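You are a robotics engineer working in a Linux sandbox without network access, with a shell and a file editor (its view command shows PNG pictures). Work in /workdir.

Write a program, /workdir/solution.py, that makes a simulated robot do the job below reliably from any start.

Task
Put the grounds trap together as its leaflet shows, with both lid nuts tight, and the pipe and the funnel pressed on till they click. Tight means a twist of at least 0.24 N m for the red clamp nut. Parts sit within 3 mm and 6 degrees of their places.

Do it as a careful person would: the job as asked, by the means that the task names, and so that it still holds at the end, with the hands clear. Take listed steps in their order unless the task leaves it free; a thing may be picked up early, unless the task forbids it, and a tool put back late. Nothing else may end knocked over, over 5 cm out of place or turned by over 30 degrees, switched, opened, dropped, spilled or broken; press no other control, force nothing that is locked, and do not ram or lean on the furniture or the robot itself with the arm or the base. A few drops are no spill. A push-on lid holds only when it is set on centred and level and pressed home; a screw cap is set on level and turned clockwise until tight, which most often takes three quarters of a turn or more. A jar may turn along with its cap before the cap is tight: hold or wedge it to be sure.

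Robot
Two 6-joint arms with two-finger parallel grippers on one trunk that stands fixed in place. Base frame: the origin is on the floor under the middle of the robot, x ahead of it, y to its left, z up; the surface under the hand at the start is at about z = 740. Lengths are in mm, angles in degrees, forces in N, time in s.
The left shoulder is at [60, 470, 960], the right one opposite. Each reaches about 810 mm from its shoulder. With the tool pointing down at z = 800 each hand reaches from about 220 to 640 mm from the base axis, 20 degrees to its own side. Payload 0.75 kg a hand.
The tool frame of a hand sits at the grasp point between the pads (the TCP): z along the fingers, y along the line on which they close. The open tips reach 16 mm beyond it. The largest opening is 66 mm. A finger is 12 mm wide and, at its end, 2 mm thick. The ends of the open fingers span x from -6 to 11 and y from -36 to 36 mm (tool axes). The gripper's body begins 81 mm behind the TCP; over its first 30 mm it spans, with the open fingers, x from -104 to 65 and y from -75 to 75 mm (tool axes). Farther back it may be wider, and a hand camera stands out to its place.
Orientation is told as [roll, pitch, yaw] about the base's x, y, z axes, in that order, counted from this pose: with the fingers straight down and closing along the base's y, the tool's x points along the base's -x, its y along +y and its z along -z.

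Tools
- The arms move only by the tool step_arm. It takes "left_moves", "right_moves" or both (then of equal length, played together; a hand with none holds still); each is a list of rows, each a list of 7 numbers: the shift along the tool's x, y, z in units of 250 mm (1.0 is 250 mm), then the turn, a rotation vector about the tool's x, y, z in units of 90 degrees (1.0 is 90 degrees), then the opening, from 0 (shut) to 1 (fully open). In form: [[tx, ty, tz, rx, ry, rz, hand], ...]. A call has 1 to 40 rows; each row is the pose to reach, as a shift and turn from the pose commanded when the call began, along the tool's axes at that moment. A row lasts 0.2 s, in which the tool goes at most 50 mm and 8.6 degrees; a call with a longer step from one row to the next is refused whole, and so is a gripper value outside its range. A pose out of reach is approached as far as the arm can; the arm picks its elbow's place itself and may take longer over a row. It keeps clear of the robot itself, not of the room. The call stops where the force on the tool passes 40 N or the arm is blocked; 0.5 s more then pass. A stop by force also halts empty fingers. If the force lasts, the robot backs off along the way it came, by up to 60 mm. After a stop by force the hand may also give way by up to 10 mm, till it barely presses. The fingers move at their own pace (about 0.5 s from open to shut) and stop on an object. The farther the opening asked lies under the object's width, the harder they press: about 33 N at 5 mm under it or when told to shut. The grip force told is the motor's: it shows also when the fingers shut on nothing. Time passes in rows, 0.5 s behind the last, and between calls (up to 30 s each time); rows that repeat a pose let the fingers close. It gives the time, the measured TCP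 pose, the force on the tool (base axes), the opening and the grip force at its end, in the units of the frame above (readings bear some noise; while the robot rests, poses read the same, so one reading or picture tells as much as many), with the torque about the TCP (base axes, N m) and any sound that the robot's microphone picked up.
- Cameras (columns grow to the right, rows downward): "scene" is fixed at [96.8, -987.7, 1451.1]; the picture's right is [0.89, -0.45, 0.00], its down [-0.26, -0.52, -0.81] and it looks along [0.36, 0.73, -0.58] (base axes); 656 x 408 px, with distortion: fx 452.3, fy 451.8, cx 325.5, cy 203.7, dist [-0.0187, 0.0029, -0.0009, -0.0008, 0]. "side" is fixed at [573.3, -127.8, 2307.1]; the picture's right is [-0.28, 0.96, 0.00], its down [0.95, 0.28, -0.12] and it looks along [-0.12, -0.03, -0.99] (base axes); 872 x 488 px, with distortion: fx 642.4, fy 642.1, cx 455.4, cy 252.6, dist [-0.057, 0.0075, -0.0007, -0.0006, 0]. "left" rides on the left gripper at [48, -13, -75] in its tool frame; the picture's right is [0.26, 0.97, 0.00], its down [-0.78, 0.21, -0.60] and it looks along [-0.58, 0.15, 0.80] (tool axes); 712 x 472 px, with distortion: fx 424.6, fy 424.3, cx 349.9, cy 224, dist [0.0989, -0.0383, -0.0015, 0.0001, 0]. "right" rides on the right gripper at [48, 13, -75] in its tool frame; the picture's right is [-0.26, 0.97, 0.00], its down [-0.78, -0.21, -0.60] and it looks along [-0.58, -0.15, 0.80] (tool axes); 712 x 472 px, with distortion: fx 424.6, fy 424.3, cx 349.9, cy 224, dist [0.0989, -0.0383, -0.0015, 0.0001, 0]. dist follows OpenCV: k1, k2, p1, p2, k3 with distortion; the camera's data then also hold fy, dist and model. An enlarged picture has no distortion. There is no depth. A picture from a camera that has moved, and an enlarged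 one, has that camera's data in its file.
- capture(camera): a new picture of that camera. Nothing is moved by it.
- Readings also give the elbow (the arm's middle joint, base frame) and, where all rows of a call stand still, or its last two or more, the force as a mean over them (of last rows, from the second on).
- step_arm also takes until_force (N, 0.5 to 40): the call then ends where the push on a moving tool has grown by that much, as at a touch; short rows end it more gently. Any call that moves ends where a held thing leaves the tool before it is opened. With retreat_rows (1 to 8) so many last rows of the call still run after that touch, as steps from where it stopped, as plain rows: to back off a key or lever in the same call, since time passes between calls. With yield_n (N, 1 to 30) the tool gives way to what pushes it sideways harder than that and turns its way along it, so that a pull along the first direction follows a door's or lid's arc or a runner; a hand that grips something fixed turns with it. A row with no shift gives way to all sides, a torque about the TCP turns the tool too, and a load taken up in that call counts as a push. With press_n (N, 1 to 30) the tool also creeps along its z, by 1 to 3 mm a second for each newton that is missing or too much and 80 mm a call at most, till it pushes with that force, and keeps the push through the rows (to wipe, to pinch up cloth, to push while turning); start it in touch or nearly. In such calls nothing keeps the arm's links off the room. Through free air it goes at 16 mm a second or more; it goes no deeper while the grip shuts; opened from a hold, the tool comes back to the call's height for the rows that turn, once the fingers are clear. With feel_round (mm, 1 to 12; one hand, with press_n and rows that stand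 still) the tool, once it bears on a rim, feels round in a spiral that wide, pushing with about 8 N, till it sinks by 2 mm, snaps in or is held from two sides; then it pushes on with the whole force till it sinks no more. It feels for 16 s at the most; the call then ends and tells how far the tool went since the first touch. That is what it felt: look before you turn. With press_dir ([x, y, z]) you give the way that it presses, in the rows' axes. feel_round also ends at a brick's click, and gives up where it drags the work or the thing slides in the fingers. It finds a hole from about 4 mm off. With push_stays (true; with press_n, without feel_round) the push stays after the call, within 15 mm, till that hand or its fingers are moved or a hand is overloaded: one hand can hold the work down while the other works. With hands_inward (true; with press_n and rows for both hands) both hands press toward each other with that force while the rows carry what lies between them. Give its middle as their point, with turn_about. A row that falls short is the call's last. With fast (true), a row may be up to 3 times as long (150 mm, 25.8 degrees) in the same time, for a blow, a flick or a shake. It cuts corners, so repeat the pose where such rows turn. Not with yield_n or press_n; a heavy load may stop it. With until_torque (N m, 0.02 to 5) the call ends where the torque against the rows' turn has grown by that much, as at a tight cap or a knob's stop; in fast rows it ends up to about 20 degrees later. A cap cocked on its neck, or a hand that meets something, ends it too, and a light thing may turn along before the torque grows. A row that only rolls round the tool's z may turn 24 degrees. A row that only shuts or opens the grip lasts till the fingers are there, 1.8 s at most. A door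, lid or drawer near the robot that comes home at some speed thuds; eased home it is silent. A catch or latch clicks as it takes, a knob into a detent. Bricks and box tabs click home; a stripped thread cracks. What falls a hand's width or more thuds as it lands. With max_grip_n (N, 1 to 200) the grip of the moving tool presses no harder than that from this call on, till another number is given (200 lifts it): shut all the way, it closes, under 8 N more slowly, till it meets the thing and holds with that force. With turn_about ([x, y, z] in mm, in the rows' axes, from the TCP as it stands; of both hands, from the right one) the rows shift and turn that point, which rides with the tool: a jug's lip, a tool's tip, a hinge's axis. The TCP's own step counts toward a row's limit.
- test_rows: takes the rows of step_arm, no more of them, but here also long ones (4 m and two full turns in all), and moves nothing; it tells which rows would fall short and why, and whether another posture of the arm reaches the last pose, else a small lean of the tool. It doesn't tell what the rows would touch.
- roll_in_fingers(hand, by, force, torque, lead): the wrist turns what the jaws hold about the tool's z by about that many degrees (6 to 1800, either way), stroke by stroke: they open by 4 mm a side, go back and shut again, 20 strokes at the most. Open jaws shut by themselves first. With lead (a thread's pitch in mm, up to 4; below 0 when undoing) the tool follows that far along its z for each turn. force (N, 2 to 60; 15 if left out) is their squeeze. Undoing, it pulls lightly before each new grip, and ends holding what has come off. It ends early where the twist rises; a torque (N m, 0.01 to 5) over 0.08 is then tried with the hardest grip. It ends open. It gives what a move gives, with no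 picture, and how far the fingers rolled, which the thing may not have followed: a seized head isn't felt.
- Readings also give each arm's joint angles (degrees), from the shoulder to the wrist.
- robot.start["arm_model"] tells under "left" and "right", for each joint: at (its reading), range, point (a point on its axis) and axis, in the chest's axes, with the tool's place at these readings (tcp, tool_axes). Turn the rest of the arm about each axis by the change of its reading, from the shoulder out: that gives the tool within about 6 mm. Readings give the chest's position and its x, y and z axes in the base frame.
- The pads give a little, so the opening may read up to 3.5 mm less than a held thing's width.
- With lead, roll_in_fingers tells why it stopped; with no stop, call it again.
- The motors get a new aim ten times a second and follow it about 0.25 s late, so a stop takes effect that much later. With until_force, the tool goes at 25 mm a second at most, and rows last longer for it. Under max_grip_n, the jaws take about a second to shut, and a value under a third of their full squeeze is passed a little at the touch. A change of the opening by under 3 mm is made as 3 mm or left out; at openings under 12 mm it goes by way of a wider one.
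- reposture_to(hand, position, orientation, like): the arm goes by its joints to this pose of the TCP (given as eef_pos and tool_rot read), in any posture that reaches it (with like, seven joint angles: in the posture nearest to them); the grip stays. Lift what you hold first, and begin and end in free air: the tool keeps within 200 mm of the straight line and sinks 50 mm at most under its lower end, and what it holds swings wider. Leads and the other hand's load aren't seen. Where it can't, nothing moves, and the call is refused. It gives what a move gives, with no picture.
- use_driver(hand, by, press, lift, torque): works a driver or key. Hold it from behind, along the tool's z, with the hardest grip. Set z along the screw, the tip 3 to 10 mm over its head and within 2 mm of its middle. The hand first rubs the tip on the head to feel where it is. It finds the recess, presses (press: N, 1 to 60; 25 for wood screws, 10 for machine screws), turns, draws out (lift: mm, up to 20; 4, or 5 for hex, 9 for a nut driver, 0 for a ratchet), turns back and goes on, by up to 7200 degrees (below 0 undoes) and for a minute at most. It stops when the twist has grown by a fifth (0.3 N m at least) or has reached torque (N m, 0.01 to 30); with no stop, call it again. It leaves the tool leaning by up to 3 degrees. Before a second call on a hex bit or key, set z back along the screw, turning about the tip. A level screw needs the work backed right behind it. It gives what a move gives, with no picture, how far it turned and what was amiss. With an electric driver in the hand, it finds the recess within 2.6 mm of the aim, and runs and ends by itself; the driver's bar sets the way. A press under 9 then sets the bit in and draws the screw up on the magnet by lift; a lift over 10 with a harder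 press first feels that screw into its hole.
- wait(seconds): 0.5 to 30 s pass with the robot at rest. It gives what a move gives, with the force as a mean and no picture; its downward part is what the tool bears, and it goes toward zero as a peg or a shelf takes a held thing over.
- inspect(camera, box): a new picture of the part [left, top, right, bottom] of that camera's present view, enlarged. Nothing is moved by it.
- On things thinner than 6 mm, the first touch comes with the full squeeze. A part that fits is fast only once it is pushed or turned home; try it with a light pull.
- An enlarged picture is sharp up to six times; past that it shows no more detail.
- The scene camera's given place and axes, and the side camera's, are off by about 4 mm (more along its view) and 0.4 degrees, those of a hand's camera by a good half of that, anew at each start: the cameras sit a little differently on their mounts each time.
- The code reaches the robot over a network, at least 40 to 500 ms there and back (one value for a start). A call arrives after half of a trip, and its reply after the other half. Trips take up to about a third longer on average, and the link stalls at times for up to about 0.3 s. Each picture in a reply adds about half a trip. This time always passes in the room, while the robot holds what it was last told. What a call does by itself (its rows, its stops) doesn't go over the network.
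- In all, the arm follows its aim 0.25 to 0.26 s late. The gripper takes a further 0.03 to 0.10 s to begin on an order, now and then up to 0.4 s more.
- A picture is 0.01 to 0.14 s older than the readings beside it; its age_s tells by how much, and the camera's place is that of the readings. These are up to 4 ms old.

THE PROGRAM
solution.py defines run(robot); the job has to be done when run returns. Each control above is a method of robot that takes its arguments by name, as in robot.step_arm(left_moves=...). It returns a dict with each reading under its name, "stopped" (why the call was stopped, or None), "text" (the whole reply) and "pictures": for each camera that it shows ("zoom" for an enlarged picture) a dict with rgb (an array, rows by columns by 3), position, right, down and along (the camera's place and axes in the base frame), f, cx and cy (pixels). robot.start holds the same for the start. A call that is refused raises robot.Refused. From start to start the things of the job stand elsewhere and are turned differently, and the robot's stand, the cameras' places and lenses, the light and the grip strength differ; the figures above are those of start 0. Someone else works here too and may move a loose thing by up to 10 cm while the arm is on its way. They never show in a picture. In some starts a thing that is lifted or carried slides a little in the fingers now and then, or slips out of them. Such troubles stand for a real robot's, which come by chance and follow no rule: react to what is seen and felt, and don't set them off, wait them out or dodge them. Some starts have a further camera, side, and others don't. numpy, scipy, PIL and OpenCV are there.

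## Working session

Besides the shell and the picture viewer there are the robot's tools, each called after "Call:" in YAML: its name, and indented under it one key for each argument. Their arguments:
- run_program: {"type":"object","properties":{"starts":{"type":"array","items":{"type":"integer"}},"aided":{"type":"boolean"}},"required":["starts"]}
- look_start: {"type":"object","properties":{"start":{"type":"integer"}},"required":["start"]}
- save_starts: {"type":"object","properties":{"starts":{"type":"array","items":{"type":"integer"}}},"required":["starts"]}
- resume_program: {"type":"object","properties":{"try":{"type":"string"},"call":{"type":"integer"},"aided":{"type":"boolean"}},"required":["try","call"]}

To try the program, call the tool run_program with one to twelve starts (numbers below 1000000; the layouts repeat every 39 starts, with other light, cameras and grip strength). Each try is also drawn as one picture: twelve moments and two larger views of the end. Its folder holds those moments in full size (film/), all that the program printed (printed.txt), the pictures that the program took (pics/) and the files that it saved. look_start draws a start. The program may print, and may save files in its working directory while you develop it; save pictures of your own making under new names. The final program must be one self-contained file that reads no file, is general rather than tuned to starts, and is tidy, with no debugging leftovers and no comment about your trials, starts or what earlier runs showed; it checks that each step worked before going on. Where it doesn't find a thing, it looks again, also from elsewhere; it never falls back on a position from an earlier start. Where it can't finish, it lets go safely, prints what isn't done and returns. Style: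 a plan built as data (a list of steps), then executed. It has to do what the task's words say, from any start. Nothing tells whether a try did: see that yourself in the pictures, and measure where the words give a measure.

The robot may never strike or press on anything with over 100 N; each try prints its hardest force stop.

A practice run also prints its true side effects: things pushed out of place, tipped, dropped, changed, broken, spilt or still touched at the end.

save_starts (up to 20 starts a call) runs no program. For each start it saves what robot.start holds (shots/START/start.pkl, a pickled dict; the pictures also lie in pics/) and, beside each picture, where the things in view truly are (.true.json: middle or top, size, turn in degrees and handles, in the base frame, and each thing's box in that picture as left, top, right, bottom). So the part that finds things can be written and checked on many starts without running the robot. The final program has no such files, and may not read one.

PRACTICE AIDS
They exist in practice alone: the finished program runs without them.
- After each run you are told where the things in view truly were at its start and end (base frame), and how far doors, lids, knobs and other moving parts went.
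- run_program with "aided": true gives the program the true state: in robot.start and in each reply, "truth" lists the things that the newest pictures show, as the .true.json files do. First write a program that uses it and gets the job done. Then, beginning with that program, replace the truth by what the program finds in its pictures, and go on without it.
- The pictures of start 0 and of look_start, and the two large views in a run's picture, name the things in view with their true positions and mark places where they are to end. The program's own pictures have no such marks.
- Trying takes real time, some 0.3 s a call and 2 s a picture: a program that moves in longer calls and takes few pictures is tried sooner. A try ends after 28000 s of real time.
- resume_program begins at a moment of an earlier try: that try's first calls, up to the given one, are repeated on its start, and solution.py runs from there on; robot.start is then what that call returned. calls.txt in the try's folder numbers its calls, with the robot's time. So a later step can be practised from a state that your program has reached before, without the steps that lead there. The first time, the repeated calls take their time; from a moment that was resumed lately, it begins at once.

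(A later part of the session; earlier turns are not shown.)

```bash
cd /workdir && cat src/g_arm.py
```

```text
# ----------------------------------------------------------------------------------------------
# An arm: where its hand truly is, and how to bring it to a pose in spite of its soft joints
# ----------------------------------------------------------------------------------------------

OPEN, ROLL_RANGE = 66.0, 166.0
SIDEWAYS = np.array([1, 1, 0.35])  # a miss in height counts for less


class Trouble(Exception):
    """Something didn't go as planned; the step may be tried again."""


class Missing(Trouble):
    """A part isn't where it was believed to be."""

    def __init__(self, part, why='is not where it was'):
        super().__init__(f'the {part.name} {why}')
        self.part = part


TROUBLES = (Trouble, ValueError, IndexError)  # the last two: a reckoning came to nothing


def finger_shape(opening):
    """The outline of both fingers in the tool's axes."""
    shape = Shape((-1, 0, 0))
    for side in (-1, 1):
        y = side * opening / 2
        shape.line((-20.6, y + side * 5.5, -40), (-0.7, y, 15), 20, side * Y)
        shape.line((-0.7, y, 15), (9.5, y, 15), 6, -Z)
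        shape.line((9.0, y + side * 2.4, 15), (18.1, y + side * 21.8, -30), 16, -Z)
    return shape


def corners_of(low, high):
    return np.array(list(itertools.product(*zip(low, high))), float)


def finger_hulls(opening):
    """Corners of convex pieces that cover the fingers, in the tool's axes."""
    blade = [(-0.7, 0, 15), (9.5, 0, 15), (9, 2.4, 15), (-26, 7, -55), (22.1, 30.4, -50), (30, 0, -52), (-26, 30, -55)]
    root = [(x, y, z) for x, z in ((33, -55), (29, -49), (-26, -55), (-20, -78), (26, -72)) for y in (1, 34)]
    return [(np.array(corners, float) + Y * opening / 2) * (1, side, 1) for side in (-1, 1) for corners in (blade, root)]


def body_hulls(side):
    """The same for the gripper's rail, its camera, the bracket opposite, and the wrist."""
    bracket = [(x, y, z) for x, z in ((-20, -135), (-70, -140), (-110, -119), (-96, -94), (-20, -113)) for y in (-23, 23)]
    return [corners_of((-21, -75, -102), (21, 75, -76)), corners_of((25, -13 * side - 12, -96), (65, -13 * side + 12, -68)),
            np.array(bracket, float), corners_of((-34, -34, -235), (34, 34, -102))]


def scatter(hull, spacing):
    """Points on the lines between a hull's corners, about so far apart."""
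    points = np.vstack([np.linspace(a, b, int(norm(a - b) / spacing) + 2) for a, b in itertools.combinations(hull, 2)])
    outer = np.abs(points @ ConvexHull(hull).equations[:, :3].T + ConvexHull(hull).equations[:, 3]).min(1) < 0.5
    return thinned(np.vstack([hull, points[outer]]), spacing)


class Friction:
    """How far each joint comes to rest from its aim, by its load and the way it last went."""

    def __init__(self):
        self.terms = np.array([[0, 0, 0.25, 0], [0, 1, 0.75, 0.6], [0, 0, 0.45, 0],
                               [0, 0, 0.25, 0], [0, 0, 0.25, 0], [0, 0, 0.25, 0]], float)
        self.P = np.tile(np.diag([0.3, 0.5, 0.1, 0.15]) ** 2, (6, 1, 1))

    @staticmethod
    def _features(loads, way):
        return np.stack([1 + 0 * loads, loads, -way + 0 * loads, -way * np.abs(loads)], -1)

    def offset(self, loads, way):
        return (self.terms * self._features(loads, way)).sum(-1)

    def learn(self, loads, way, error):
        """A joint that was to stand still tells by its creeping, but less."""
        features, noise = self._features(loads, way), np.where(way, [0.1, 0.25, 0.22, 0.13, 0.17, 0.13], 0.4)
        self.P[:, 0, 0] += 0.05 ** 2
        spread = np.einsum('jab,jb->ja', self.P, features)
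        gain = spread / ((spread * features).sum(1) + noise ** 2)[:, None]
        self.terms += gain * np.clip(error * np.where(way, 1, 2), -1.5, 1.5)[:, None]
        self.P -= gain[:, :, None] * spread[:, None]

    def forget_drift(self):
        self.terms[:, 0] = self.P[:, 0] = self.P[:, :, 0] = 0
        self.P[:, 0, 0] = 0.22 ** 2


class Arm:
    """One arm. Joint angles q are as the motors read; poses are where the fingers truly are."""

    ERRORS = [2.2] * 6 + [0, 0.6, 0.6, 0.25, 0.25, 0] + [0.8] * 3 + [0.25] * 3 + [1.2] * 3 + [0.12] * 3
    WOBBLE = [0.45] * 3 + [0.09] * 3
    STIFFNESS = np.array([2.5, 4.5, 5.5, 1.1, 2.8, 0.3])  # N m for a degree

    def __init__(self, robot, name, beliefs):
        start = robot.start
        self.robot, self.name, self.beliefs = robot, name, beliefs
        self.links, self.friction = Linkage(start['arm_model'][name], start['chest position']), Friction()
        self.side = np.sign(self.links.shoulder[1])
        self.errors, self.wobble = Numbers(beliefs, self.ERRORS), Numbers(beliefs, self.WOBBLE)
        self.q = self.links.angles(start[name + '_joint angles'])
        self.read(start)
        self.commanded, self.in_step = self.links.forward(self.q), False
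        self.asked, self.held, self.other, self.sounds = OPEN, None, None, ''
        self.parked = np.array([20 * self.side, -30, 90, 0, 110, 0])
        self.lens = Lens(start['pictures'][name], np.eye(4))
        self.told_mount = inv(self.links.forward(self.q)) @ camera_pose(start['pictures'][name])
        self.mount = self.measure_mount(start['pictures'][name])
        self.finger_points = np.vstack([scatter(hull, 7) for hull in finger_hulls(0)[2:]])
        self.body_points = np.vstack([scatter(hull, 14) for hull in body_hulls(self.side)])

    def measure_mount(self, picture):
        """The camera's pose on the tool, from where it sees its own fingers."""
        beliefs = Beliefs()
        camera, fingers = Body(beliefs), Body(beliefs, finger_shape(self.opening))
        camera.put(self.told_mount, [3.5] * 3 + [0.25] * 3)
        beliefs.lock(View(picture, camera.locate), fingers, ())
        return camera.value

    def read(self, reply):
        """Take over a reply's readings."""
        turn = Rotation.from_euler('xyz', reply[self.name + '_tool_rot'], degrees=True).as_matrix()
        self._moved_to(self.links.angles(reply[self.name + '_joint angles']), 0.04,
                       pose(reply[self.name + '_eef_pos'], turn @ DOWN))
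        self.reply, self.opening = reply, reply[self.name + '_opening']
        self.force, self.torque = np.array(reply[self.name + '_force']), np.array(reply[self.name + '_torque'])

    def read_picture(self, picture):
        """Take over the pose that a picture of this arm's camera was made from; the joints creep at rest."""
        self._moved_to(self.q, 1.0, camera_pose(picture) @ inv(self.told_mount))

    def _moved_to(self, q, spread, T):
        """Joint angles and the tool's pose together are finer than either."""
        miss = np.r_[gap(self.links.forward(q), T)]
        J, weights = self.links.jacobian(q), np.repeat([0.15, 0.05], 3) ** -2.0
        q = q + np.linalg.solve(J.T @ (J * weights[:, None]) + np.eye(6) / spread ** 2, J.T @ (weights * miss))
        keep = np.exp(-np.abs(q - self.q).max() / 20)
        self.q, self.wobble.value = q, self.wobble.value * keep
        self.beliefs.reset(self.wobble, self.wobble.spread * np.sqrt(1 - keep ** 2), keep)

    def _corrections(self):
        offsets, sag, tool, base = self.errors.value.reshape(4, 6)
        lean = rot(base[3:])
        return (offsets, sag, pose(tool[:3], rot(tool[3:])),
                pose(base[:3] + self.links.shoulder - lean @ self.links.shoulder, lean))

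    def _true_chain(self, q):
        offsets, sag, tool, base = self._corrections()
        loads = self.links.loads(q)
        axes, points, T = self.links.chain(q + offsets + sag * loads)
        T = base @ T @ tool
        return loads, axes, points, pose(T[:3, 3] + self.wobble.value[:3], rot(self.wobble.value[3:]) @ T[:3, :3])

    def locate(self, q=None):
        """The tool's true pose at joint angles q, and its twist for a change in each belief."""
        loads, axes, points, T = self._true_chain(self.q if q is None else q)
        joints, J = np.c_[np.radians(np.cross(points, axes)), axes].T, self.beliefs.no_twist()
        J[:, self.errors.slot] = np.hstack([joints, joints * loads, twists(T[:3, 3], T[:3, :3]), twists(points[0])])
        J[:, self.wobble.slot] = twists(T[:3, 3])
        return T, J

    def tool(self, q=None):
        return self._true_chain(self.q if q is None else q)[-1]

    def locate_camera(self, q):
        T, J = self.locate(q)
        return T @ self.mount, J

    def joints_for(self, T):
        """Joint angles for one true pose or many, and the reach to spare (below 0: out of reach)."""
        offsets, sag, tool, base = self._corrections()
        T = np.array(T)
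        T[..., :3, 3] -= self.wobble.value[:3]
        T[..., :3, :3] = rot(-self.wobble.value[3:]) @ T[..., :3, :3]
        q, spare = self.links.inverse(inv(base) @ T @ inv(tool))
        q = q - offsets - sag * self.links.loads(q - offsets)
        q[..., 5] = wrap(q[..., 5])
        room = np.minimum(q - self.links.low, self.links.high - q).min(-1) - 5
        room = np.minimum(room, np.minimum(q[..., 4] - 15, 110 - np.abs(q[..., 3])))
        return q, np.minimum(np.minimum(spare - 3, 10 * room), 10 * (q[..., 2] - self.links.crook - 9))

    def hand_points(self, opening):
        """Points all over the hand, in the tool's axes."""
        finger = self.finger_points + Y * opening / 2
        return np.vstack([finger, finger * (1, -1, 1), self.body_points])

    def balls(self, q):
        """Centres and radii of balls that cover the arm and its hand."""
        _, points, T = self.links.chain(q + self.errors.value[:6])
        hand = [(0, 0, -15), (0, -40, -75), (0, 40, -75), (45, 0, -90), (-70, 0, -115), (0, 0, -150)]
        centres = np.vstack([np.linspace(points[0], points[2], 6), np.linspace(points[2], points[3], 6), apply(T, hand)])
        return centres, np.array([60] * 7 + [50] * 5 + [45, 55, 55, 40, 50, 60], float)

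    def call(self, control, **arguments):
        try:
            reply = control(**arguments)
        except self.robot.Refused as refusal:
            raise Trouble(f'the robot refused a call: {refusal}') from None
        self.sounds += str(reply.get('heard', ''))
        for arm in (self, self.other):
            arm.read(reply)

    def command(self, poses, **options):
        """One call, with a row for each pose; gives the robot's reason if it stopped."""
        path, steps = [self.commanded, *poses], inv(self.commanded) @ np.array(poses)
        turns = np.unwrap([rotvec(step) for step in steps], period=360, axis=0)
        rows = np.c_[steps[:, :3, 3] / 250, turns / 90, np.full(len(steps), self.asked / OPEN)].tolist()
        self.call(self.robot.step_arm, **{self.name + '_moves': rows}, **options)
        stopped = self.reply['stopped'] or ('out of reach' if 'out of reach' in self.reply['text'] else None)
        self.commanded = path[-1]
        if stopped or 'press_n' in options:
            self.commanded, self.in_step = self._left_at(path, stopped), False
        if self.held and self.asked == 0 and self.opening < self.held.width - 7:
            part, self.held = self.held, None
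            part.rest(part.locate()[0], 0)
            raise Missing(part, 'slipped out of the fingers')
        return stopped

    def send(self, aims, **options):
        """Command the aims (joint angles), a row or more for each."""
        poses = [self.commanded]
        for aim in aims:
            last, T = poses[-1], self.links.forward(aim)
            shift, turn = gap(last, T)
            count = int(max(norm(shift) / 48, norm(turn) / 8.3) / (2.5 if options.get('fast') else 1)) + 1
            poses += [between(last, T, (k + 1) / count) for k in range(count)]
        while len(poses) > 1:
            some = list(itertools.takewhile(lambda T: norm(gap(poses[0], T)[1]) < 170, poses[1:39]))
            corner = bool(options.get('fast')) and len(some) + 1 < len(poses)
            stopped = self.command(some + some[-1:] * 2 * corner, **options)
            if stopped:
                return stopped
            poses = poses[len(some):]
        return None

    def _left_at(self, path, stopped):
        """The commanded pose after a call that stopped or pressed: it lies above the measured one by the arm's sag."""
        aim = self.q - 0.8 * self.friction.offset(self.links.loads(self.q), 0)
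        here = self.links.forward(aim if stopped else aim + self.strain(self.q, -self.force))
        options = [between(a, b, share) for a, b in zip(path, path[1:]) for share in np.linspace(0, 1, 5)]
        return min(options, key=lambda T: norm(gap(T, here)[0])) if 'line' in str(stopped) else here

    def resync(self):
        """In free air, make the robot's commanded pose known again after a stop."""
        if not self.in_step:
            self.friction.forget_drift()
            T = self.links.forward(self.q - self.friction.offset(self.links.loads(self.q), 0))
            angles = Rotation.from_matrix(T[:3, :3] @ DOWN).as_euler('xyz', degrees=True)
            self.call(self.robot.reposture_to, hand=self.name, position=T[:3, 3].tolist(),
                      orientation=angles.tolist(), like=list(self.reply[self.name + '_joint angles']))
            self.commanded, self.in_step = T, True

    def strain(self, q, force):
        """How far the aims have to lie beyond joint angles q for the TCP to exert a force."""
        return np.degrees(np.asarray(force) @ self.links.jacobian(q)[:3]) / 1000 / self.STIFFNESS

    def follow(self, path, free=True, forces=None, **options):
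        """Lead the joints along a path of readings. In free air, they end at ease and teach their friction."""
        aims, last, way = [], self.q, np.zeros(6)
        for q in path:
            moves = np.abs(q - last) > 0.06
            way, last = np.where(moves, np.sign(q - last), way), np.where(moves, q, last)
            aims.append(q - self.friction.offset(self.links.loads(q), way))
        if forces is not None:
            aims = [aim + self.strain(q, force) for aim, q, force in zip(aims, path, forces)]
        loads = self.links.loads(path[-1])
        ease = [path[-1] - self.friction.offset(loads, 0)] * free
        stopped = self.send(aims + [aims[-1]] * 2 + ease, **options)
        if free and not stopped and np.abs(self.q - path[-1]).max() > 4:
            self.in_step, stopped = False, 'it did not follow'
        if free and not stopped:
            self.friction.learn(loads, way, self.q - path[-1])
        return stopped

    def path_to(self, goal, step, start=None):
        """Joint angles along the straight way of the tool to a pose, about step mm apart."""
        here = self.tool(start)
        shift, turn = gap(here, goal)
        count = int(max(norm(shift), 5 * norm(turn)) / step) + 1
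        path, spare = self.joints_for([between(here, goal, (k + 1) / count) for k in range(count)])
        if spare.min() < -25 or np.abs(np.diff(np.vstack([self.q, path]), axis=0)).max() > 60:
            raise Trouble(f'the {self.name} arm cannot reach that far')
        return path

    def glide(self, path):
        stopped = self.follow(path)
        if stopped:
            raise Trouble(f'the {self.name} arm was stopped: {stopped}')

    def move(self, goal, step=20, tolerance=np.inf):
        """Go straight to a pose through free air, and correct till the TCP is within tolerance."""
        for tries in range(5):
            self.glide(self.path_to(goal, step))
            if norm(gap(goal, self.tool())[0] * SIDEWAYS) < tolerance * (1 + tries / 3):
                break

    def aim(self, goal, points):
        """Line up by the light joints, so that the shoulder alone brings points of the tool to where they are at goal.

        The shoulder and the elbow move in jerks of some millimetres. Gives the joint angles at goal.
        """
        def misses(q):
            T = self.tool(q)
            shifts = (apply(goal, points) - apply(T, points)) * SIDEWAYS
            return np.r_[shifts.ravel() / np.sqrt(len(points)), 0.7 * gap(T, goal)[1][:2]]
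        for tries in range(6):
            J = np.array([misses(self.q) - misses(self.q + turn) for turn in np.eye(6)]).T
            step = np.linalg.solve(J.T @ J + np.diag([1, 0, 1e6, 0.1, 0.1, 0.3]), J.T @ misses(self.q))
            light = self.q + step * (1, 0, 0, 1, 1, 1)
            if tries == 5 or np.abs(apply(self.tool(light) - self.tool(), points) * SIDEWAYS).max() < 0.45 + 0.1 * tries:
                return self.q + step * (0, 1, 0, 0, 0, 0)
            self.glide([light])

    def feel(self, goal, step, force, first=()):
        """Go by some first joint angles and straight on toward a pose, till something pushes back; tells if it did."""
        return bool(self.follow([*first, *self.path_to(goal, step, *first[-1:])], free=False, until_force=force))

    def feel_round(self, force):
        """Let the part in the hand seek a hole below it, and sink into that."""
        self.stay(press_n=force, feel_round=4, press_dir=(-self.tool()[2, :3]).tolist())

    def push(self, limit, give):
        """Push straight down, harder and harder, till something snaps or the tool has sunk by give."""
        start, height, exerted = self.q, self.tool()[2, 3], np.zeros(3)
        way = np.sign(self.strain(start, -Z).round(2))
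        for wanted in (*range(8, limit, 4), limit, limit):
            exerted += np.clip(self.force - Z * wanted, -8, 8) * (0.5, 0.5, 0.8)
            aim = start + self.strain(start, exerted) - self.friction.offset(self.links.loads(start), way)
            if 'snap' in self.sounds or height - self.tool()[2, 3] > give or self.send([aim] * 2):
                break
        self.ease()
        return 'snap' in self.sounds

    def stay(self, rows=2, **options):
        """Hold the commanded pose for some rows."""
        return self.command([self.commanded] * rows, **options)

    def ease(self):
        """Stop pushing, and stay put."""
        self.send([self.q - self.friction.offset(self.links.loads(self.q), 0)])

    def roll(self, angle, step=23.5, **options):
        """Let the fingers reach their opening, then roll the wrist alone to an angle, by a step to a row."""
        turns = np.linspace(0, angle - self.q[5], int(abs(angle - self.q[5]) / step) + 2)
        return self.command([self.commanded @ flat(0, 0, 0, turn) for turn in turns], **options)

    def grip(self, opening):
        self.asked = float(np.clip(opening, 0, OPEN))
        self.stay(max_grip_n=200)
```

```bash
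cd /workdir && cat src/i_find.py src/k_tank.py
```

```text
# ----------------------------------------------------------------------------------------------
# Finding parts whose place isn't known
# ----------------------------------------------------------------------------------------------

class Levelled(View):
    """A view redrawn as a plan of the level at some height: what lies there keeps its shape anywhere."""

    CORNER, SIZE, GRID = np.array([140.0, -800.0]), (340, 780), 2.0

    def __init__(self, view, height):
        self.level = height
        grid = np.stack(np.meshgrid(*map(np.arange, self.SIZE)), -1) * self.GRID + self.CORNER
        pixels = view.project(np.dstack([grid, np.full(grid.shape[:2], height)]))
        rgb = cv2.remap(cv2.GaussianBlur(view.rgb, (0, 0), 0.6), pixels.astype(np.float32), None, cv2.INTER_LINEAR)
        super().__init__({'rgb': rgb, 'f': 250, 'cx': 0, 'cy': 0}, lambda: (view.T, None))
        self.free, self.grain = view.shows(pixels).astype(np.uint8), view.grain

    def project(self, points):
        rays = points - self.eye()
        return ((self.eye() + rays * (self.level - self.eye()[2]) / rays[..., 2:])[..., :2] - self.CORNER) / self.GRID

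    def shows(self, pixels):
        return np.ones(pixels.shape[:-1], bool)

    def patches(self, tint, least):
        """The middles of the patches of a colour that cover at least so many square mm."""
        seen = self.tones[self.free > 0]
        colour = self.tones[..., 1:] - np.median(seen[seen[:, 0] >= np.median(seen[:, 0])], axis=0)[1:]
        along = colour @ unit(np.array(tint))
        mask = (along > 0.45 * norm(tint)) & (along > 0.93 * np.linalg.norm(colour, axis=2)) & (self.free > 0)
        mask = cv2.morphologyEx(mask.astype(np.uint8), cv2.MORPH_CLOSE, np.ones((5, 5), np.uint8))
        _, _, stats, middles = cv2.connectedComponentsWithStats(mask)
        return middles[1:][stats[1:, cv2.CC_STAT_AREA] * self.GRID ** 2 > least] * self.GRID + self.CORNER

    def squares(self, size):
        """The middles of the squares of a grid that the view reaches into."""
        places = np.argwhere(self.free)[::20, ::-1] * self.GRID + self.CORNER
        return np.unique(np.rint(places / size), axis=0) * size


def may_lie(cell, part, T):
    """Whether a part can rest at T: on the bench or the lid, and off the other parts."""
    points = apply(T, 0.8 * part.points + 0.2 * part.middle)
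    points[:, 2] = part.corners(T)[:, 2].min() + 2
    others = [other for other in cell.known() if other.name not in (part.name, 'standpipe') and other.holder is not part]
    others += cell.fixtures[3:] + cell.fixtures[1:2] * ('baffle' not in part.name)
    if points[0, 2] > TABLE + RIM:
        borne = cell.clearance(points.mean(0, keepdims=True) - 5 * Z, [cell.lid]) < 0
    else:
        borne = cell.bench is None or cell.on_bench(points, -45).all()
    return borne and cell.clearance(points, others, table=False) > 0


def sightings(cell, view, part, floor, count=4):
    """Poses on a level floor in which the edges of a part agree best with a view."""
    radius = norm(part.high[:2])
    plan = Levelled(view, floor + (np.median(part.points[:, 2]) if radius > 50 else 20))
    if plan.free.sum() < 500:
        return []
    blur = 2 + int(radius > 50)
    places = plan.squares(150) if part.tint is None else plan.patches(part.tint, radius ** 2 / 3)
    span, found = int((80 if part.tint is None else 0.6 * radius) / blur / plan.GRID) + 1, []
    for place, laying in itertools.product(places, part.layings(min(700 / radius, 15))):
        T = shifted(laying, (*place, floor))
        trace = Trace(plan, Ghost(part.shape, T))
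        some = slice(None, None, len(trace.points) // 120 + 1)
        score = plan.sweep(trace.pixels[some], trace.normals[some], trace.lengths[some], span, blur)
        v, u = np.unravel_index(score.argmax(), score.shape)
        found.append((score[v, u], shifted(T, np.array([u - span, v - span, 0]) * blur * plan.GRID)))
    poses = []
    for _, T in sorted(found, key=lambda entry: -entry[0])[:150]:
        fresh = all(norm(apply(T, part.middle) - apply(other, part.middle)) > 12 or abs(T[:3, 2] @ other[:3, 2]) < 0.8
                    for other in poses)
        if len(poses) < count and fresh and may_lie(cell, part, T) and looks_plain(view, part, T):
            poses.append(T)
    return poses


def looks_plain(view, part, T):
    """Whether a part without a tint shows no colour at T."""
    colours = view.sample(view.tones, view.project(apply(T, 0.6 * part.points + 0.4 * part.middle)))[:, 1:]
    return part.tint is not None or np.median(np.linalg.norm(colours, axis=1)) < 0.11


def try_poses(cell, view, part, poses, doubt):
    """Believe in that one of the poses which a view bears out best, if any does; gives its lead over the next."""
    beliefs, results = cell.beliefs, []
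    start = beliefs.save()
    for T in poses:
        part.rest(T, doubt, 4)
        match = beliefs.lock(view, part, cell.screens())
        seen = Trace(view, part, cell.screens()).seen
        dbg('  try', part.name, T[:2, 3], '%.0f' % yaw_of(T), 'match %.2f seen %.0f' % (match, seen))
        if match > part.sure and seen > 4 * norm(part.high[:2]) and may_lie(cell, part, part.T):
            results.append(((match - part.sure + 0.02) * seen, beliefs.save()))
        beliefs.restore(start)
    results.sort(key=lambda entry: -entry[0])
    part.known = bool(results)
    if results:
        beliefs.restore(results[0][1])
    part.refresh()
    view.refresh()
    return results[0][0] - max([0] + [merit for merit, _ in results[1:]]) if results else 0


def spot(cell, camera, view, part, doubt):
    """Look for a part in a view, and make sure of it in an enlarged one; of a white part, from elsewhere."""
    floors = [TABLE] + [TABLE + LID_TOP] * (cell.lid.fitted and part.tint is not None)
    if not try_poses(cell, view, part, [T for floor in floors for T in sightings(cell, view, part, floor)], doubt):
        return
    half_turn = [part.T @ flat(0, 0, 0, 180)] if len(part.turns) == 1 else []
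    if not half_turn:
        if part.tint is None:
            arm = min(cell.arms.values(), key=lambda arm: norm(arm.links.shoulder - part.centre()))
            cell.park(arm.other)
            cell.watch(arm, [part], anew=True)
            camera = arm.name
        view, = cell.views([camera], part.corners())
    part.known = try_poses(cell, view, part, [part.T] + half_turn, doubt) > (12 if half_turn else 5 if part.tint else 25)


def stations(cell, near):
    """Cameras to search with, one after the other; hand cameras are brought over a part of the bench."""
    targets = [(480, -90), (480, 140), (420, 400), (420, -330), (270, 170), (270, -90), (290, 450), (600, 300), (330, -520)]
    targets = [np.array([x, y, TABLE]) for x, y in targets]
    if near is not None:
        targets = [near] + sorted(targets, key=lambda target: norm(target - near))
    for turn, elevations in enumerate(((75, 85), (50, 60))):
        for target in targets:
            for arm in sorted(cell.arms.values(), key=lambda arm: norm(arm.links.shoulder - target) * (1 - 2 * turn)):
                options = [] if arm.held else cell.vantages(arm, target, (400, 440), elevations)
                options = [q for q in options if arm.tool(q)[2, 3] > TABLE + 220]
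                if options and (cell.bench is None or cell.on_bench(target, -60)):
                    cell.park(arm.other)
                    arm.asked = OPEN
                    cell.travel(arm, min(options, key=lambda q: norm((q - arm.parked) * (1, 1, 1, 1, 1, 0.3))))
                    yield arm.name
                    break
        for arm in cell.arms.values():
            cell.park(arm)
        yield from cell.cameras


def find_rack(cell, camera):
    """The white baffle stands in the rack next to the orange one; the two give the bench's frame."""
    orange, white = cell.parts['orange baffle'], cell.parts['white baffle']
    beside = [flat(*apply(orange.T, X * side * RACK_PITCH)[:2], orange.T[2, 3], yaw_of(orange.T)) for side in (-1, 1)]
    view, = cell.views([camera], np.vstack([white.corners(T) for T in beside]))
    white.known = try_poses(cell, view, white, beside, 3) > 20
    if white.known:
        across = orange.T[:3, 0] * np.sign((orange.centre() - white.centre()) @ orange.T[:3, 0])
        cell.set_bench(flat(*white.T[:2, 3], TABLE, np.degrees(np.arctan2(-across[0], across[1]))))


def search(cell, parts, near=None, doubt=8):
    """Look from one place after the other till all the parts are found."""
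    for part in parts:
        part.known = False
    for camera in stations(cell, near) if parts else ():
        view, = cell.views([camera])
        for part in parts:
            if not part.known and part.name != 'white baffle':
                spot(cell, camera, view, part, doubt)
            elif not part.known and cell.parts['orange baffle'].known:
                find_rack(cell, camera)
        for part in parts:
            part.known = part.known and bool(may_lie(cell, part, part.T))
        if all(part.known for part in parts):
            break
    if not all(part.known for part in parts):
        raise Trouble('could not find the ' + ', the '.join(part.name for part in parts if not part.known))


# ----------------------------------------------------------------------------------------------
# Sliding the tank to where the hands reach all its seats; it is too heavy to lift
# ----------------------------------------------------------------------------------------------

NUDGE = np.array([0.6, 0.6, 0, 0, 0, 0.15])  # how far a part may have shifted on the bench unnoticed
SLIDE_FORCE, SLIDE_RADIUS, WALL_GRIP, STROKE = 11.0, 119.0, 112.0, 3.0
WALLS = ([((x, side * 84, WALL_GRIP), 0) for side in (-1, 1) for x in (-105, -75, -45, 17, 80, 105)]
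         + [((side * 139, y, WALL_GRIP), 90) for side in (-1, 1) for y in (-42, 42)])


def passable(cell, poses):
    """Whether the tank stays on the bench, off what can't be moved aside, and short of the leaflet."""
    stays = cell.fixtures[:2] + cell.hemmed + [part for part in cell.known() if 'baffle' in part.name and not part.holder]
    outlines = [apply(body.T, corners_of(body.low, body.high)[[0, 2, 6, 4, 0]]) for body in stays]
    points = np.vstack([np.linspace(a, b, int(norm(a - b) / 22) + 2) for line in outlines for a, b in zip(line, line[1:])])
    poses = np.concatenate([cell.tank.T[None], poses])
    feet = placed(poses, corners_of((-140, -85, 0), (140, 85, 0))[::2])
    depths = apply(inv(cell.bench), feet)[..., 0]
    near, far = depths.min(1), depths.max(1)
    good = (near > min(near[0] - 1, BENCH[0][0])) & (far < max(far[0] + 5, 125)) & cell.on_bench(feet, -40).all(1)
    good[0] = True
    room = room_for_tank(poses[good], points[(points[:, 0] > 170) & (np.abs(points[:, 1]) < 600)]).min(1)
    good[good] = room >= min(room[0] - 1, 14)
    return good[1:]


def in_the_way(cell, poses):
    """How much there is to be moved aside, or stays hemmed in, with the tank at each of the poses."""
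    costs = np.zeros(len(poses))
    for part in loose_parts(cell):
        room = room_for_tank(poses, apply(part.T, part.points)).min(1)
        costs += np.maximum(110 - room, 0) if part in cell.hemmed else (room < MARGIN) * (3 + (norm(part.high) / 40) ** 2)
    return costs


def job_costs(cell, poses):
    """How hard the rest of the job is with the tank at each of the poses."""
    costs, left = np.zeros(len(poses)), [part for part in cell.known() if part is not cell.tank and not part.fitted]
    for part in sorted(left, key=lambda part: ('baffle' not in part.name, len(part.turns))):
        live = np.isfinite(costs)
        now = np.minimum(rough_costs(cell, part, [part.T])[0], np.inf if 'baffle' in part.name else REGRIP + norm(part.high) / 3)
        costs[live] += (now + fitting_costs(cell, part, poses[live])).min((1, 2))
    costs[np.isfinite(costs)] += in_the_way(cell, poses[np.isfinite(costs)])
    return costs


class Chart:
    """The cost of the job with the tank at the poses of a grid on the bench: if it stays there, and at best."""

    FIRST, STEPS, SHAPE = np.array([-230, -520, 0]), np.array([15, 20, 10]), (28, 30, 36)

    def __init__(self, cell):
        self.bench, places = cell.bench, self.FIRST + np.indices(self.SHAPE).reshape(3, -1).T * self.STEPS
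        poses = np.array(spins(self.SHAPE[2]) * (self.SHAPE[0] * self.SHAPE[1]))
        poses[:, :2, 3] = places[:, :2]
        poses = cell.bench @ poses
        free, stay, toll = passable(cell, poses), np.full(len(poses), np.inf), np.full(len(poses), np.inf)
        stay[free], toll[free] = job_costs(cell, poses[free]), 0.4 + in_the_way(cell, poses[free]) / 15
        self.poses, self.stay, toll = poses.reshape(*self.SHAPE, 4, 4), stay.reshape(self.SHAPE), toll.reshape(self.SHAPE)
        self.moves = np.indices((3, 3, 3)).reshape(3, -1).T - 1
        self.best, before = self.stay, None
        while not np.array_equal(self.best, before):
            before, padded = self.best, np.pad(self.best, ((1, 1), (1, 1), (0, 0)), constant_values=np.inf)
            for move in self.moves[self.moves.any(1)]:
                self.best = np.minimum(self.best, np.roll(padded, move, (0, 1, 2))[1:-1, 1:-1] + toll * norm(move))

    def _index(self, T):
        local = inv(self.bench) @ T
        return (np.r_[local[:2, 3], yaw_of(local) % 360] - self.FIRST) / self.STEPS

    def prospects(self, poses):
        """The best that can be had from each pose."""
        index, known = np.array([self._index(T) for T in poses]).T, np.isfinite(self.best)
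        weight, total = (map_coordinates(layer, index, order=1, mode='grid-wrap')
                         for layer in (known.astype(float), np.where(known, self.best, 0)))
        return np.where(weight > 0.02, total / np.maximum(weight, 0.02) + 1 - weight, np.inf)

    def way_on(self, T):
        """The poses by which the tank would best go on from T."""
        index, way = np.rint(self._index(T)).astype(int), []
        while not way or self.best[tuple(index)] < self.stay[tuple(index)]:
            near = (index + self.moves) % self.SHAPE
            index = near[self.best[tuple(near.T)].argmin()]
            way.append(self.poses[tuple(index)])
        return way


def strokes(cell, chart):
    """Pulls and pushes on the walls, best first: the cost after each, the point, the wall's turn, the force, the way."""
    here, options = cell.tank.T, []
    for (point, yaw), side, angle in itertools.product(WALLS, (-90, 90), range(-45, 46, 15)):
        force = rot(Z * (yaw + side + angle))[:, 0]
        spin = np.cross(point, force)[2] / SLIDE_RADIUS ** 2
        share = 5 / norm(force + spin * np.cross(Z, point))
        way = np.array(list(itertools.accumulate([here] + [flat(*force * share, np.degrees(spin * share))] * 30, np.matmul)))
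        clear = int(np.cumprod(passable(cell, way)).sum())
        options += [(abs(angle) / 90, point, yaw, force, way[:count]) for count in range(4, clear + 1, 3)]
    ends = np.array([option[-1][-1] for option in options] + [here])
    costs = np.minimum(job_costs(cell, ends), chart.prospects(ends) + STROKE)
    return sorted([(cost + slant, *rest) for cost, (slant, *rest) in zip(costs, options)], key=lambda option: option[0])


def next_stroke(cell, chart, worst):
    """The best stroke that a hand can make, unless it leaves worst to do: the arm, its grip, the force, the way."""
    opening = cell.tank.drag_opening
    for cost, point, yaw, force, way in strokes(cell, chart):
        if cost >= worst:
            break
        grips = pose(point) @ np.array(grips_at(0, (0, -15, 15, -28, 28), (yaw, yaw + 180)))
        costs = [tool_costs(cell, arm, opening, way[0] @ grips, LIFT, cell.solids()) + reach_costs(arm, way[-1] @ grips, LIFT)
                 for arm in cell.arms.values()]
        side, grip = np.unravel_index(np.argmin(costs), np.shape(costs))
        arm = list(cell.arms.values())[side]
        if costs[side][grip] < 30 and room_costs(cell, arm, opening, way[::3] @ grips[grip], cell.solids(cell.tank)).max() < 5:
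            return arm, grips[grip], force * SLIDE_FORCE, way
    return None


def clear_way(cell, way):
    """Move the parts that lie in the tank's way, or couldn't be fitted from where they are once it has gone it."""
    for part in sorted(loose_parts(cell), key=lambda part: -norm(part.high)) * 5:
        goal, trap = fitting_costs(cell, part, way[-1:])[0], cell.trap_at(way[-1])
        later = grip_costs(cell, part, part.T, solids=cell.solids(part, cell.tank) + trap).min(2)
        if room_for_tank(way, apply(part.T, part.points)).min() < MARGIN or (later + goal).min() > 35:
            move_on(cell, part, goal, way)


def slide(cell, part, arm, grip, force, way):
    """Grip a part, draw it along a way on the bench with a force (in its own axes), and see where it has got to."""
    cell.park(arm.other)
    arm.asked = OPEN
    cell.travel(arm, arm.joints_for(backed(part.T @ grip, STANDOFF))[0])
    cell.beliefs.loosen(part, NUDGE)
    if part not in cell.look([arm.name], [part]):
        raise Missing(part)
    way = part.T @ inv(way[0]) @ way
    arm.asked = part.drag_opening
    arm.move(backed(way[0] @ grip, 38), tolerance=2.5)
    arm.move(way[0] @ grip, step=8, tolerance=2.5)
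    arm.grip(0)
    ramp = np.minimum(np.arange(1, len(way) + 1) / 3, 1)
    arm.follow(arm.joints_for(way @ grip)[0], free=False, forces=way[:, :3, :3] @ force * ramp[:, None])
    dbg('slid', part.name, arm.name, grip[:3, 3], force, len(way), 'miss', np.r_[gap(way[-1] @ grip, arm.tool())], 'F', arm.force, arm.opening)
    arm.ease()
    arm.grip(part.drag_opening)
    part.rest(shifted(way[-1], gap(way[-1] @ grip, arm.tool())[0] * (1, 1, 0)), 5 + len(way) / 4, 2 + len(way) / 6)
    draw_back(arm)
    cell.watch(arm, [part])
    if part not in cell.look([arm.name], [part]):
        raise Missing(part)


def draw_near(cell, part):
    """Drag a part that can't be lifted where it lies to where it can."""
    moves = np.array(list(itertools.product(range(-180, 181, 30), range(-180, 181, 30), range(-60, 61, 20))))
    ends = np.array([shifted(turned(part.T, Z * yaw), (x, y, 0)) for x, y, yaw in moves])
    costs = rough_costs(cell, part, ends).min((1, 2)) + np.linalg.norm(moves * (1, 1, 2), axis=1) / 60
    solids, grips = cell.solids(part), np.array(part.drags)
    for end in ends[costs.argsort()[:np.isfinite(costs).sum()]]:
        way = np.array([between(part.T, end, share) for share in np.linspace(0, 1, 25)])
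        if cell.on_bench(end[:3, 3], 45) and cell.clearance(placed(way, part.points), solids, table=False).min() > 12:
            for arm in cell.arms.values():
                effort = sum(tool_costs(cell, arm, part.drag_opening, T @ grips, 0, solids) for T in way[::8])
                if np.isfinite(effort.min()) and np.isfinite(grip_costs(cell, part, end).min()):
                    return slide(cell, part, arm, grips[effort.argmin()], np.zeros(3), way)
    return None


def bring_tank(cell):
    for part in hemmed_parts(cell):
        if len(part.drags):
            draw_near(cell, part)
    for count in range(10):
        cell.hemmed = hemmed_parts(cell)
        pair_nuts(cell, cell.tank.T)
        chart, cost = Chart(cell), job_costs(cell, cell.tank.T[None])[0]
        stroke = next_stroke(cell, chart, cost - STROKE - count)
        dbg('chart', cell.tank.T[:2, 3], '%.0f stay %.1f best %.1f' % (yaw_of(cell.tank.T), cost, chart.prospects([cell.tank.T])[0]),
            'goal', chart.way_on(cell.tank.T)[-1][:2, 3], '%.0f' % yaw_of(chart.way_on(cell.tank.T)[-1]), stroke and (stroke[-1][-1][:2, 3], '%.0f' % yaw_of(stroke[-1][-1])))
        if stroke is None:
            break
        way = stroke[-1]
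        if job_costs(cell, way[-1:])[0] > chart.prospects(way[-1:])[0] + STROKE:
            way = np.array([*way, *chart.way_on(way[-1])])
        pair_nuts(cell, way[-1])
        clear_way(cell, way)
        for part in loose_parts(cell):
            if room_for_tank(stroke[-1], apply(part.T, part.points)).min() < 5:
                raise Trouble(f'the {part.name} lies in the way of the tank')
        slide(cell, cell.tank, *stroke)
    if np.isinf(job_costs(cell, cell.tank.T[None])[0]):
        raise Trouble('the tank cannot be brought within reach')
    clear_way(cell, cell.tank.T[None])
```

```bash
cd /workdir && cat src/j_hand.py
```

```text
# ----------------------------------------------------------------------------------------------
# Picking and placing; a hold is an arm with one of a part's grips, and costs say how awkward it is
# ----------------------------------------------------------------------------------------------

STANDOFF, LIFT, MARGIN, REGRIP = 65.0, 40.0, 18.0, 8.0


def backed(T, distance):
    """A tool pose, or many, drawn back along the fingers."""
    return T @ pose(-Z * distance)


def reach_costs(arm, poses, lift):
    """How awkward each tool pose is to reach, to back off from and to lift from; infinite where it can't be."""
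    costs, upright = np.full(poses.shape[:-2], np.inf), poses[..., 2, 2] < -0.38
    some = poses[upright]
    spare = arm.joints_for(np.array([some, backed(some, STANDOFF), pose(Z * lift) @ some]))[1].min(0)
    lean = np.degrees(np.arccos(np.minimum(-some[:, 2, 2], 1)))
    costs[upright] = lean / 10 + np.select([spare > 0, spare > -18], [8 / (1 + np.abs(spare) / 8), 40 - spare], np.inf)
    return costs


def room_costs(cell, arm, opening, poses, solids):
    """How cramped the hand is at each tool pose, on its way there, and on its way up from there."""
    around = np.array([poses, backed(poses, 30), pose(Z * LIFT) @ poses])
    room = cell.hand_clearance(arm, around, opening, solids, table=False).reshape(around.shape[:-2]).min(0)
    lowest = poses[..., 2, 3] + (poses[..., 2, :3] @ arm.hand_points(opening).T).min(-1)
    return np.where((room < 2) | (lowest < TABLE - 2), np.inf, 40 / np.maximum(room, 2) + np.maximum(TABLE + 3 - lowest, 0))


def tool_costs(cell, arm, opening, poses, lift, solids):
    costs = reach_costs(arm, poses, lift)
    good = np.isfinite(costs)
    if good.any():
        costs[good] += room_costs(cell, arm, opening, poses[good], solids)
    return costs


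def grip_costs(cell, part, T, lift=LIFT, solids=None):
    """The cost of each arm, grip and turn for a part at pose T."""
    poses = T @ part.turns[None] @ part.grips[:, None]
    solids = cell.solids(part) if solids is None else solids
    return np.array([tool_costs(cell, arm, part.opening, poses, lift, solids) for arm in cell.arms.values()])


def rough_costs(cell, part, poses, lift=LIFT, seat=None):
    """The cost of each hold for a part at each of many poses, by reach and by the room at a seat in the tank."""
    holds, costs = part.turns[None, ::len(part.turns) // 12 or 1] @ part.grips[:, None], []
    for arm in cell.arms.values():
        room = np.zeros(holds.shape[:2])
        if seat is not None:
            key = arm.name, seat.tobytes()
            if key not in part.rooms:
                part.rooms[key] = room_costs(cell, arm, part.opening, cell.tank.T @ seat @ holds, [cell.tank])
            room = for_fitting(part, part.rooms[key].T).T
        each, good = np.full((len(poses), *room.shape), np.inf), np.isfinite(room)
        each[:, good] = reach_costs(arm, np.array(poses)[:, None] @ holds[good], lift) + room[good]
        costs.append(each.min(2))
    return np.stack(costs, 1)


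def fitting_costs(cell, part, tanks):
    """The cost of each hold for fitting a part, with the tank at each of many poses."""
    return np.min([rough_costs(cell, part, tanks @ seat, part.entry + 25, seat) for seat in part.seats], axis=0)


def for_fitting(part, costs):
    """A nut can only be turned in a grip along its axis."""
    if 'nut' in part.name:
        costs[..., 1:] = np.inf
    return costs


def seat_costs(cell, part):
    """The cost of each hold for fitting a part."""
    costs = [grip_costs(cell, part, cell.seat(part, seat), part.entry + 15).min(2) for seat in part.seats]
    return for_fitting(part, np.min(costs, axis=0))


def take(cell, part, onward):
    """Pick a part up so that it can go on; onward holds the later cost of each hold. Tells whether that worked."""
    part.refresh()
    costs = grip_costs(cell, part, part.T) + onward[..., None]
    if np.isinf(costs.min()):
        raise Trouble(f'no way to grip the {part.name}')
    side, grip, turn = np.unravel_index((costs + cell.whim * cell.dice.random(costs.shape)).argmin(), costs.shape)
    arm, hold = list(cell.arms.values())[side], part.turns[turn] @ part.grips[grip]
    planned, edge_on = part.T @ hold, 'baffle' in part.name
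    arm.asked = OPEN
    if edge_on:
        cell.park(arm.other)
        cell.watch(arm, [part])
    else:
        cell.travel(arm, arm.joints_for(backed(planned, STANDOFF))[0])
    if not part.holder:
        cell.beliefs.loosen(part, [2, 2, 0, 0, 0, 1])
    if part not in cell.look([arm.name], [part], part.corners() if edge_on else None):
        raise Missing(part)
    grasp = part.T @ hold
    if norm(gap(planned, grasp)[0]) > 15:
        return False
    if edge_on:
        cell.travel(arm, arm.joints_for(backed(grasp, STANDOFF))[0])
    arm.asked = part.opening
    arm.move(backed(grasp, 32), tolerance=2.5)
    arm.move(grasp, step=8, tolerance=1.2)
    arm.grip(0)
    dbg('grasp', part.name, arm.name, grip, turn, 'miss', np.r_[gap(grasp, arm.tool())], 'open', arm.opening, 'cost %.1f' % costs.min())
    if abs(arm.opening + 1 - part.width) > 4:
        arm.grip(part.opening)
        arm.move(backed(grasp, STANDOFF))
        raise Missing(part)
    off = inv(arm.tool()) @ grasp
    in_hand = pose(off[:3, 3] * (1, 0, 1), rot(Y * rotvec(off)[1])) @ inv(part.grips[grip])
    rise = LIFT + (part.entry if part.holder else 0)
    part.taken_from = part.taken_from if part.holder else part.T
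    part.put(in_hand, [0.8, 0.4, 0.8, 0.6, 1.2, 0.6], holder=arm, pivot=part.grips[grip][:3, 3])
    arm.held = part
    arm.move(shifted(arm.tool(), Z * rise), step=8)
    return True


def draw_back(arm, distance=STANDOFF):
    arm.follow(arm.path_to(backed(arm.tool(), distance), 8), free=False)
    arm.resync()


def release(arm):
    if norm(arm.force) > 5:
        arm.ease()
    arm.held.refresh()
    arm.grip(arm.held.opening)
    arm.held = None


def put_down(cell, arm, T):
    """Set the part in a hand down at T or a turn of it."""
    part = arm.held
    poses, hover = T @ part.turns @ inv(part.value), 28 if 'baffle' in part.name else 10
    goal = poses[tool_costs(cell, arm, part.opening, poses, LIFT, cell.solids()).argmin()]
    cell.travel(arm, arm.joints_for(shifted(goal, Z * LIFT))[0])
    arm.move(shifted(goal, Z * hover), step=10, tolerance=2.5)
    arm.feel(shifted(goal, -Z * 2), 1.5, 8)
    dbg('put down', arm.reply['stopped'] is not None, np.r_[gap(goal, arm.tool())], 'F', arm.force)
    placed = goal @ part.value
    release(arm)
    part.rest(shifted(placed, (part.T - placed)[:3, 3] * (1, 1, 0)), 2)
    draw_back(arm)


def room_for_tank(poses, points):
    """The distance of each point from the tank, as a filled box with its lugs, at each of the poses."""
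    x, y = np.abs((points[:, :2] - poses[:, None, :2, 3]) @ poses[:, :2, :2]).transpose(2, 0, 1)
    return np.minimum(*(np.hypot(np.maximum(x - length, 0), np.maximum(y - width, 0)) for length, width in ((140, 85), (172, 18))))


def free_spots(cell, part, way):
    """Poses in which a part could rest on the table, and how far each is from a way of the tank."""
    step = 25 if norm(part.high) < 60 else 35
    places = np.array([(x, y, TABLE) for x in range(225, 640, step) for y in range(-640, 720, step)], float)
    layings = part.layings(45 if part.high[0] < 100 else 20)
    spots = np.array([shifted(laying, place) for place in places[cell.on_bench(places)] for laying in layings])
    spots = spots[cell.on_bench(placed(spots, part.points), 12).all(1)]
    spots = spots[cell.clearance(placed(spots, part.points), cell.solids(part), table=False) > 20]
    room = np.full(len(spots), np.inf)
    for T in way:
        clear = room > MARGIN
        gaps = room_for_tank(T[None], placed(spots[clear], part.points).reshape(-1, 3))
        room[clear] = np.minimum(room[clear], gaps.reshape(-1, len(part.points)).min(1))
    return spots, room


def regripped(goal, costs):
    """What each hold costs on to goal, if the part may be set down and gripped anew at spots with these costs."""
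    for _ in range(3 * bool(len(costs))):
        goal = np.minimum(goal, (costs + (costs + goal).min((1, 2), keepdims=True)).min(0) + REGRIP)
    return goal


def stopover(cell, part, now, goal, way=()):
    """The spot on the table that is next on the best way from the holds of now to those of goal, and its costs.

    If the tank is to slide along a way, the part has to rest once where it is clear of that.
    """
    slid = cell.trap_at(way[-1]) if len(way) else []
    spots, room = free_spots(cell, part, way)
    clear = room > MARGIN + 6
    far = (np.linalg.norm(spots[:, :3, 3] - part.T[:3, 3], axis=1) / 200 + np.clip(7 - room / 12, 0, 5))[:, None, None]
    costs, checked = rough_costs(cell, part, spots) + 3.5, set()
    for _ in range(200 if clear.any() else 0):
        rest = (costs + regripped(goal, costs[clear])).min((1, 2))
        aside = (costs + rest[:, None, None])[clear].min(0) + REGRIP
        rest = np.where(clear, rest, (costs + regripped(aside, costs)).min((1, 2)))
        totals = (now + costs + far).min((1, 2)) + rest
        best = totals.argmin()
        if np.isinf(totals[best]):
            break
        if best in checked:
            return spots[best], costs[best]
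        costs[best] = grip_costs(cell, part, spots[best], solids=cell.solids(part) + slid * int(clear[best])).min(2)
        checked.add(best)
    return None


def pair_nuts(cell, tank):
    """Give each nut the stud on its own side, with the tank at a pose."""
    one, other = cell.parts['first nut'], cell.parts['second nut']
    sides = (one.centre() - other.centre())[1] * (tank @ (one.seats[0] - other.seats[0]))[1, 3]
    if sides < 0 and not one.holder and not other.holder:
        one.seats, other.seats = other.seats, one.seats


def holder_of(cell, part):
    return next((arm for arm in cell.arms.values() if arm.held is part), None)


def move_on(cell, part, goal, way=()):
    """Take a part to its next stopover; tells whether there is one."""
    stop = stopover(cell, part, grip_costs(cell, part, part.T).min(2), goal, way)
    dbg('stopover', part.name, part.centre(), stop and (apply(stop[0], part.middle), stop[0][:3, 2]))
    if stop and take(cell, part, stop[1]):
        put_down(cell, holder_of(cell, part), stop[0])
    return bool(stop)


def loose_parts(cell):
    return [part for part in cell.known() if part is not cell.tank and not part.holder and 'baffle' not in part.name]


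def hemmed_parts(cell):
    """The loose parts that no hand could take even if the other loose ones were gone."""
    loose = loose_parts(cell)
    return [part for part in loose if np.isinf(grip_costs(cell, part, part.T, solids=cell.solids(*loose)).min())]


def make_room(cell, part):
    """Move aside a loose part that lies close to another, as if the tank were to come there; tells if there was one."""
    here = [flat(*part.centre()[:2], TABLE, 90)]
    return any(other is not part and room_for_tank(np.array(here), apply(other.T, other.points)).min() == 0
               and move_on(cell, other, seat_costs(cell, other), here)
               for other in sorted(loose_parts(cell), key=lambda other: norm(other.centre() - part.centre())))


def fetch(cell, part):
    """Get a part into a hand that can fit it, setting it down on the way as often as that takes."""
    for _ in range(9):
        part.refresh()
        goal = seat_costs(cell, part)
        if np.isfinite(grip_costs(cell, part, part.T).min(2) + goal).any():
            if take(cell, part, goal):
                return holder_of(cell, part)
        elif part in hemmed_parts(cell) or not (move_on(cell, part, goal) or make_room(cell, part)):
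            break
    raise Trouble(f'the {part.name} cannot be brought into a good grip')
```

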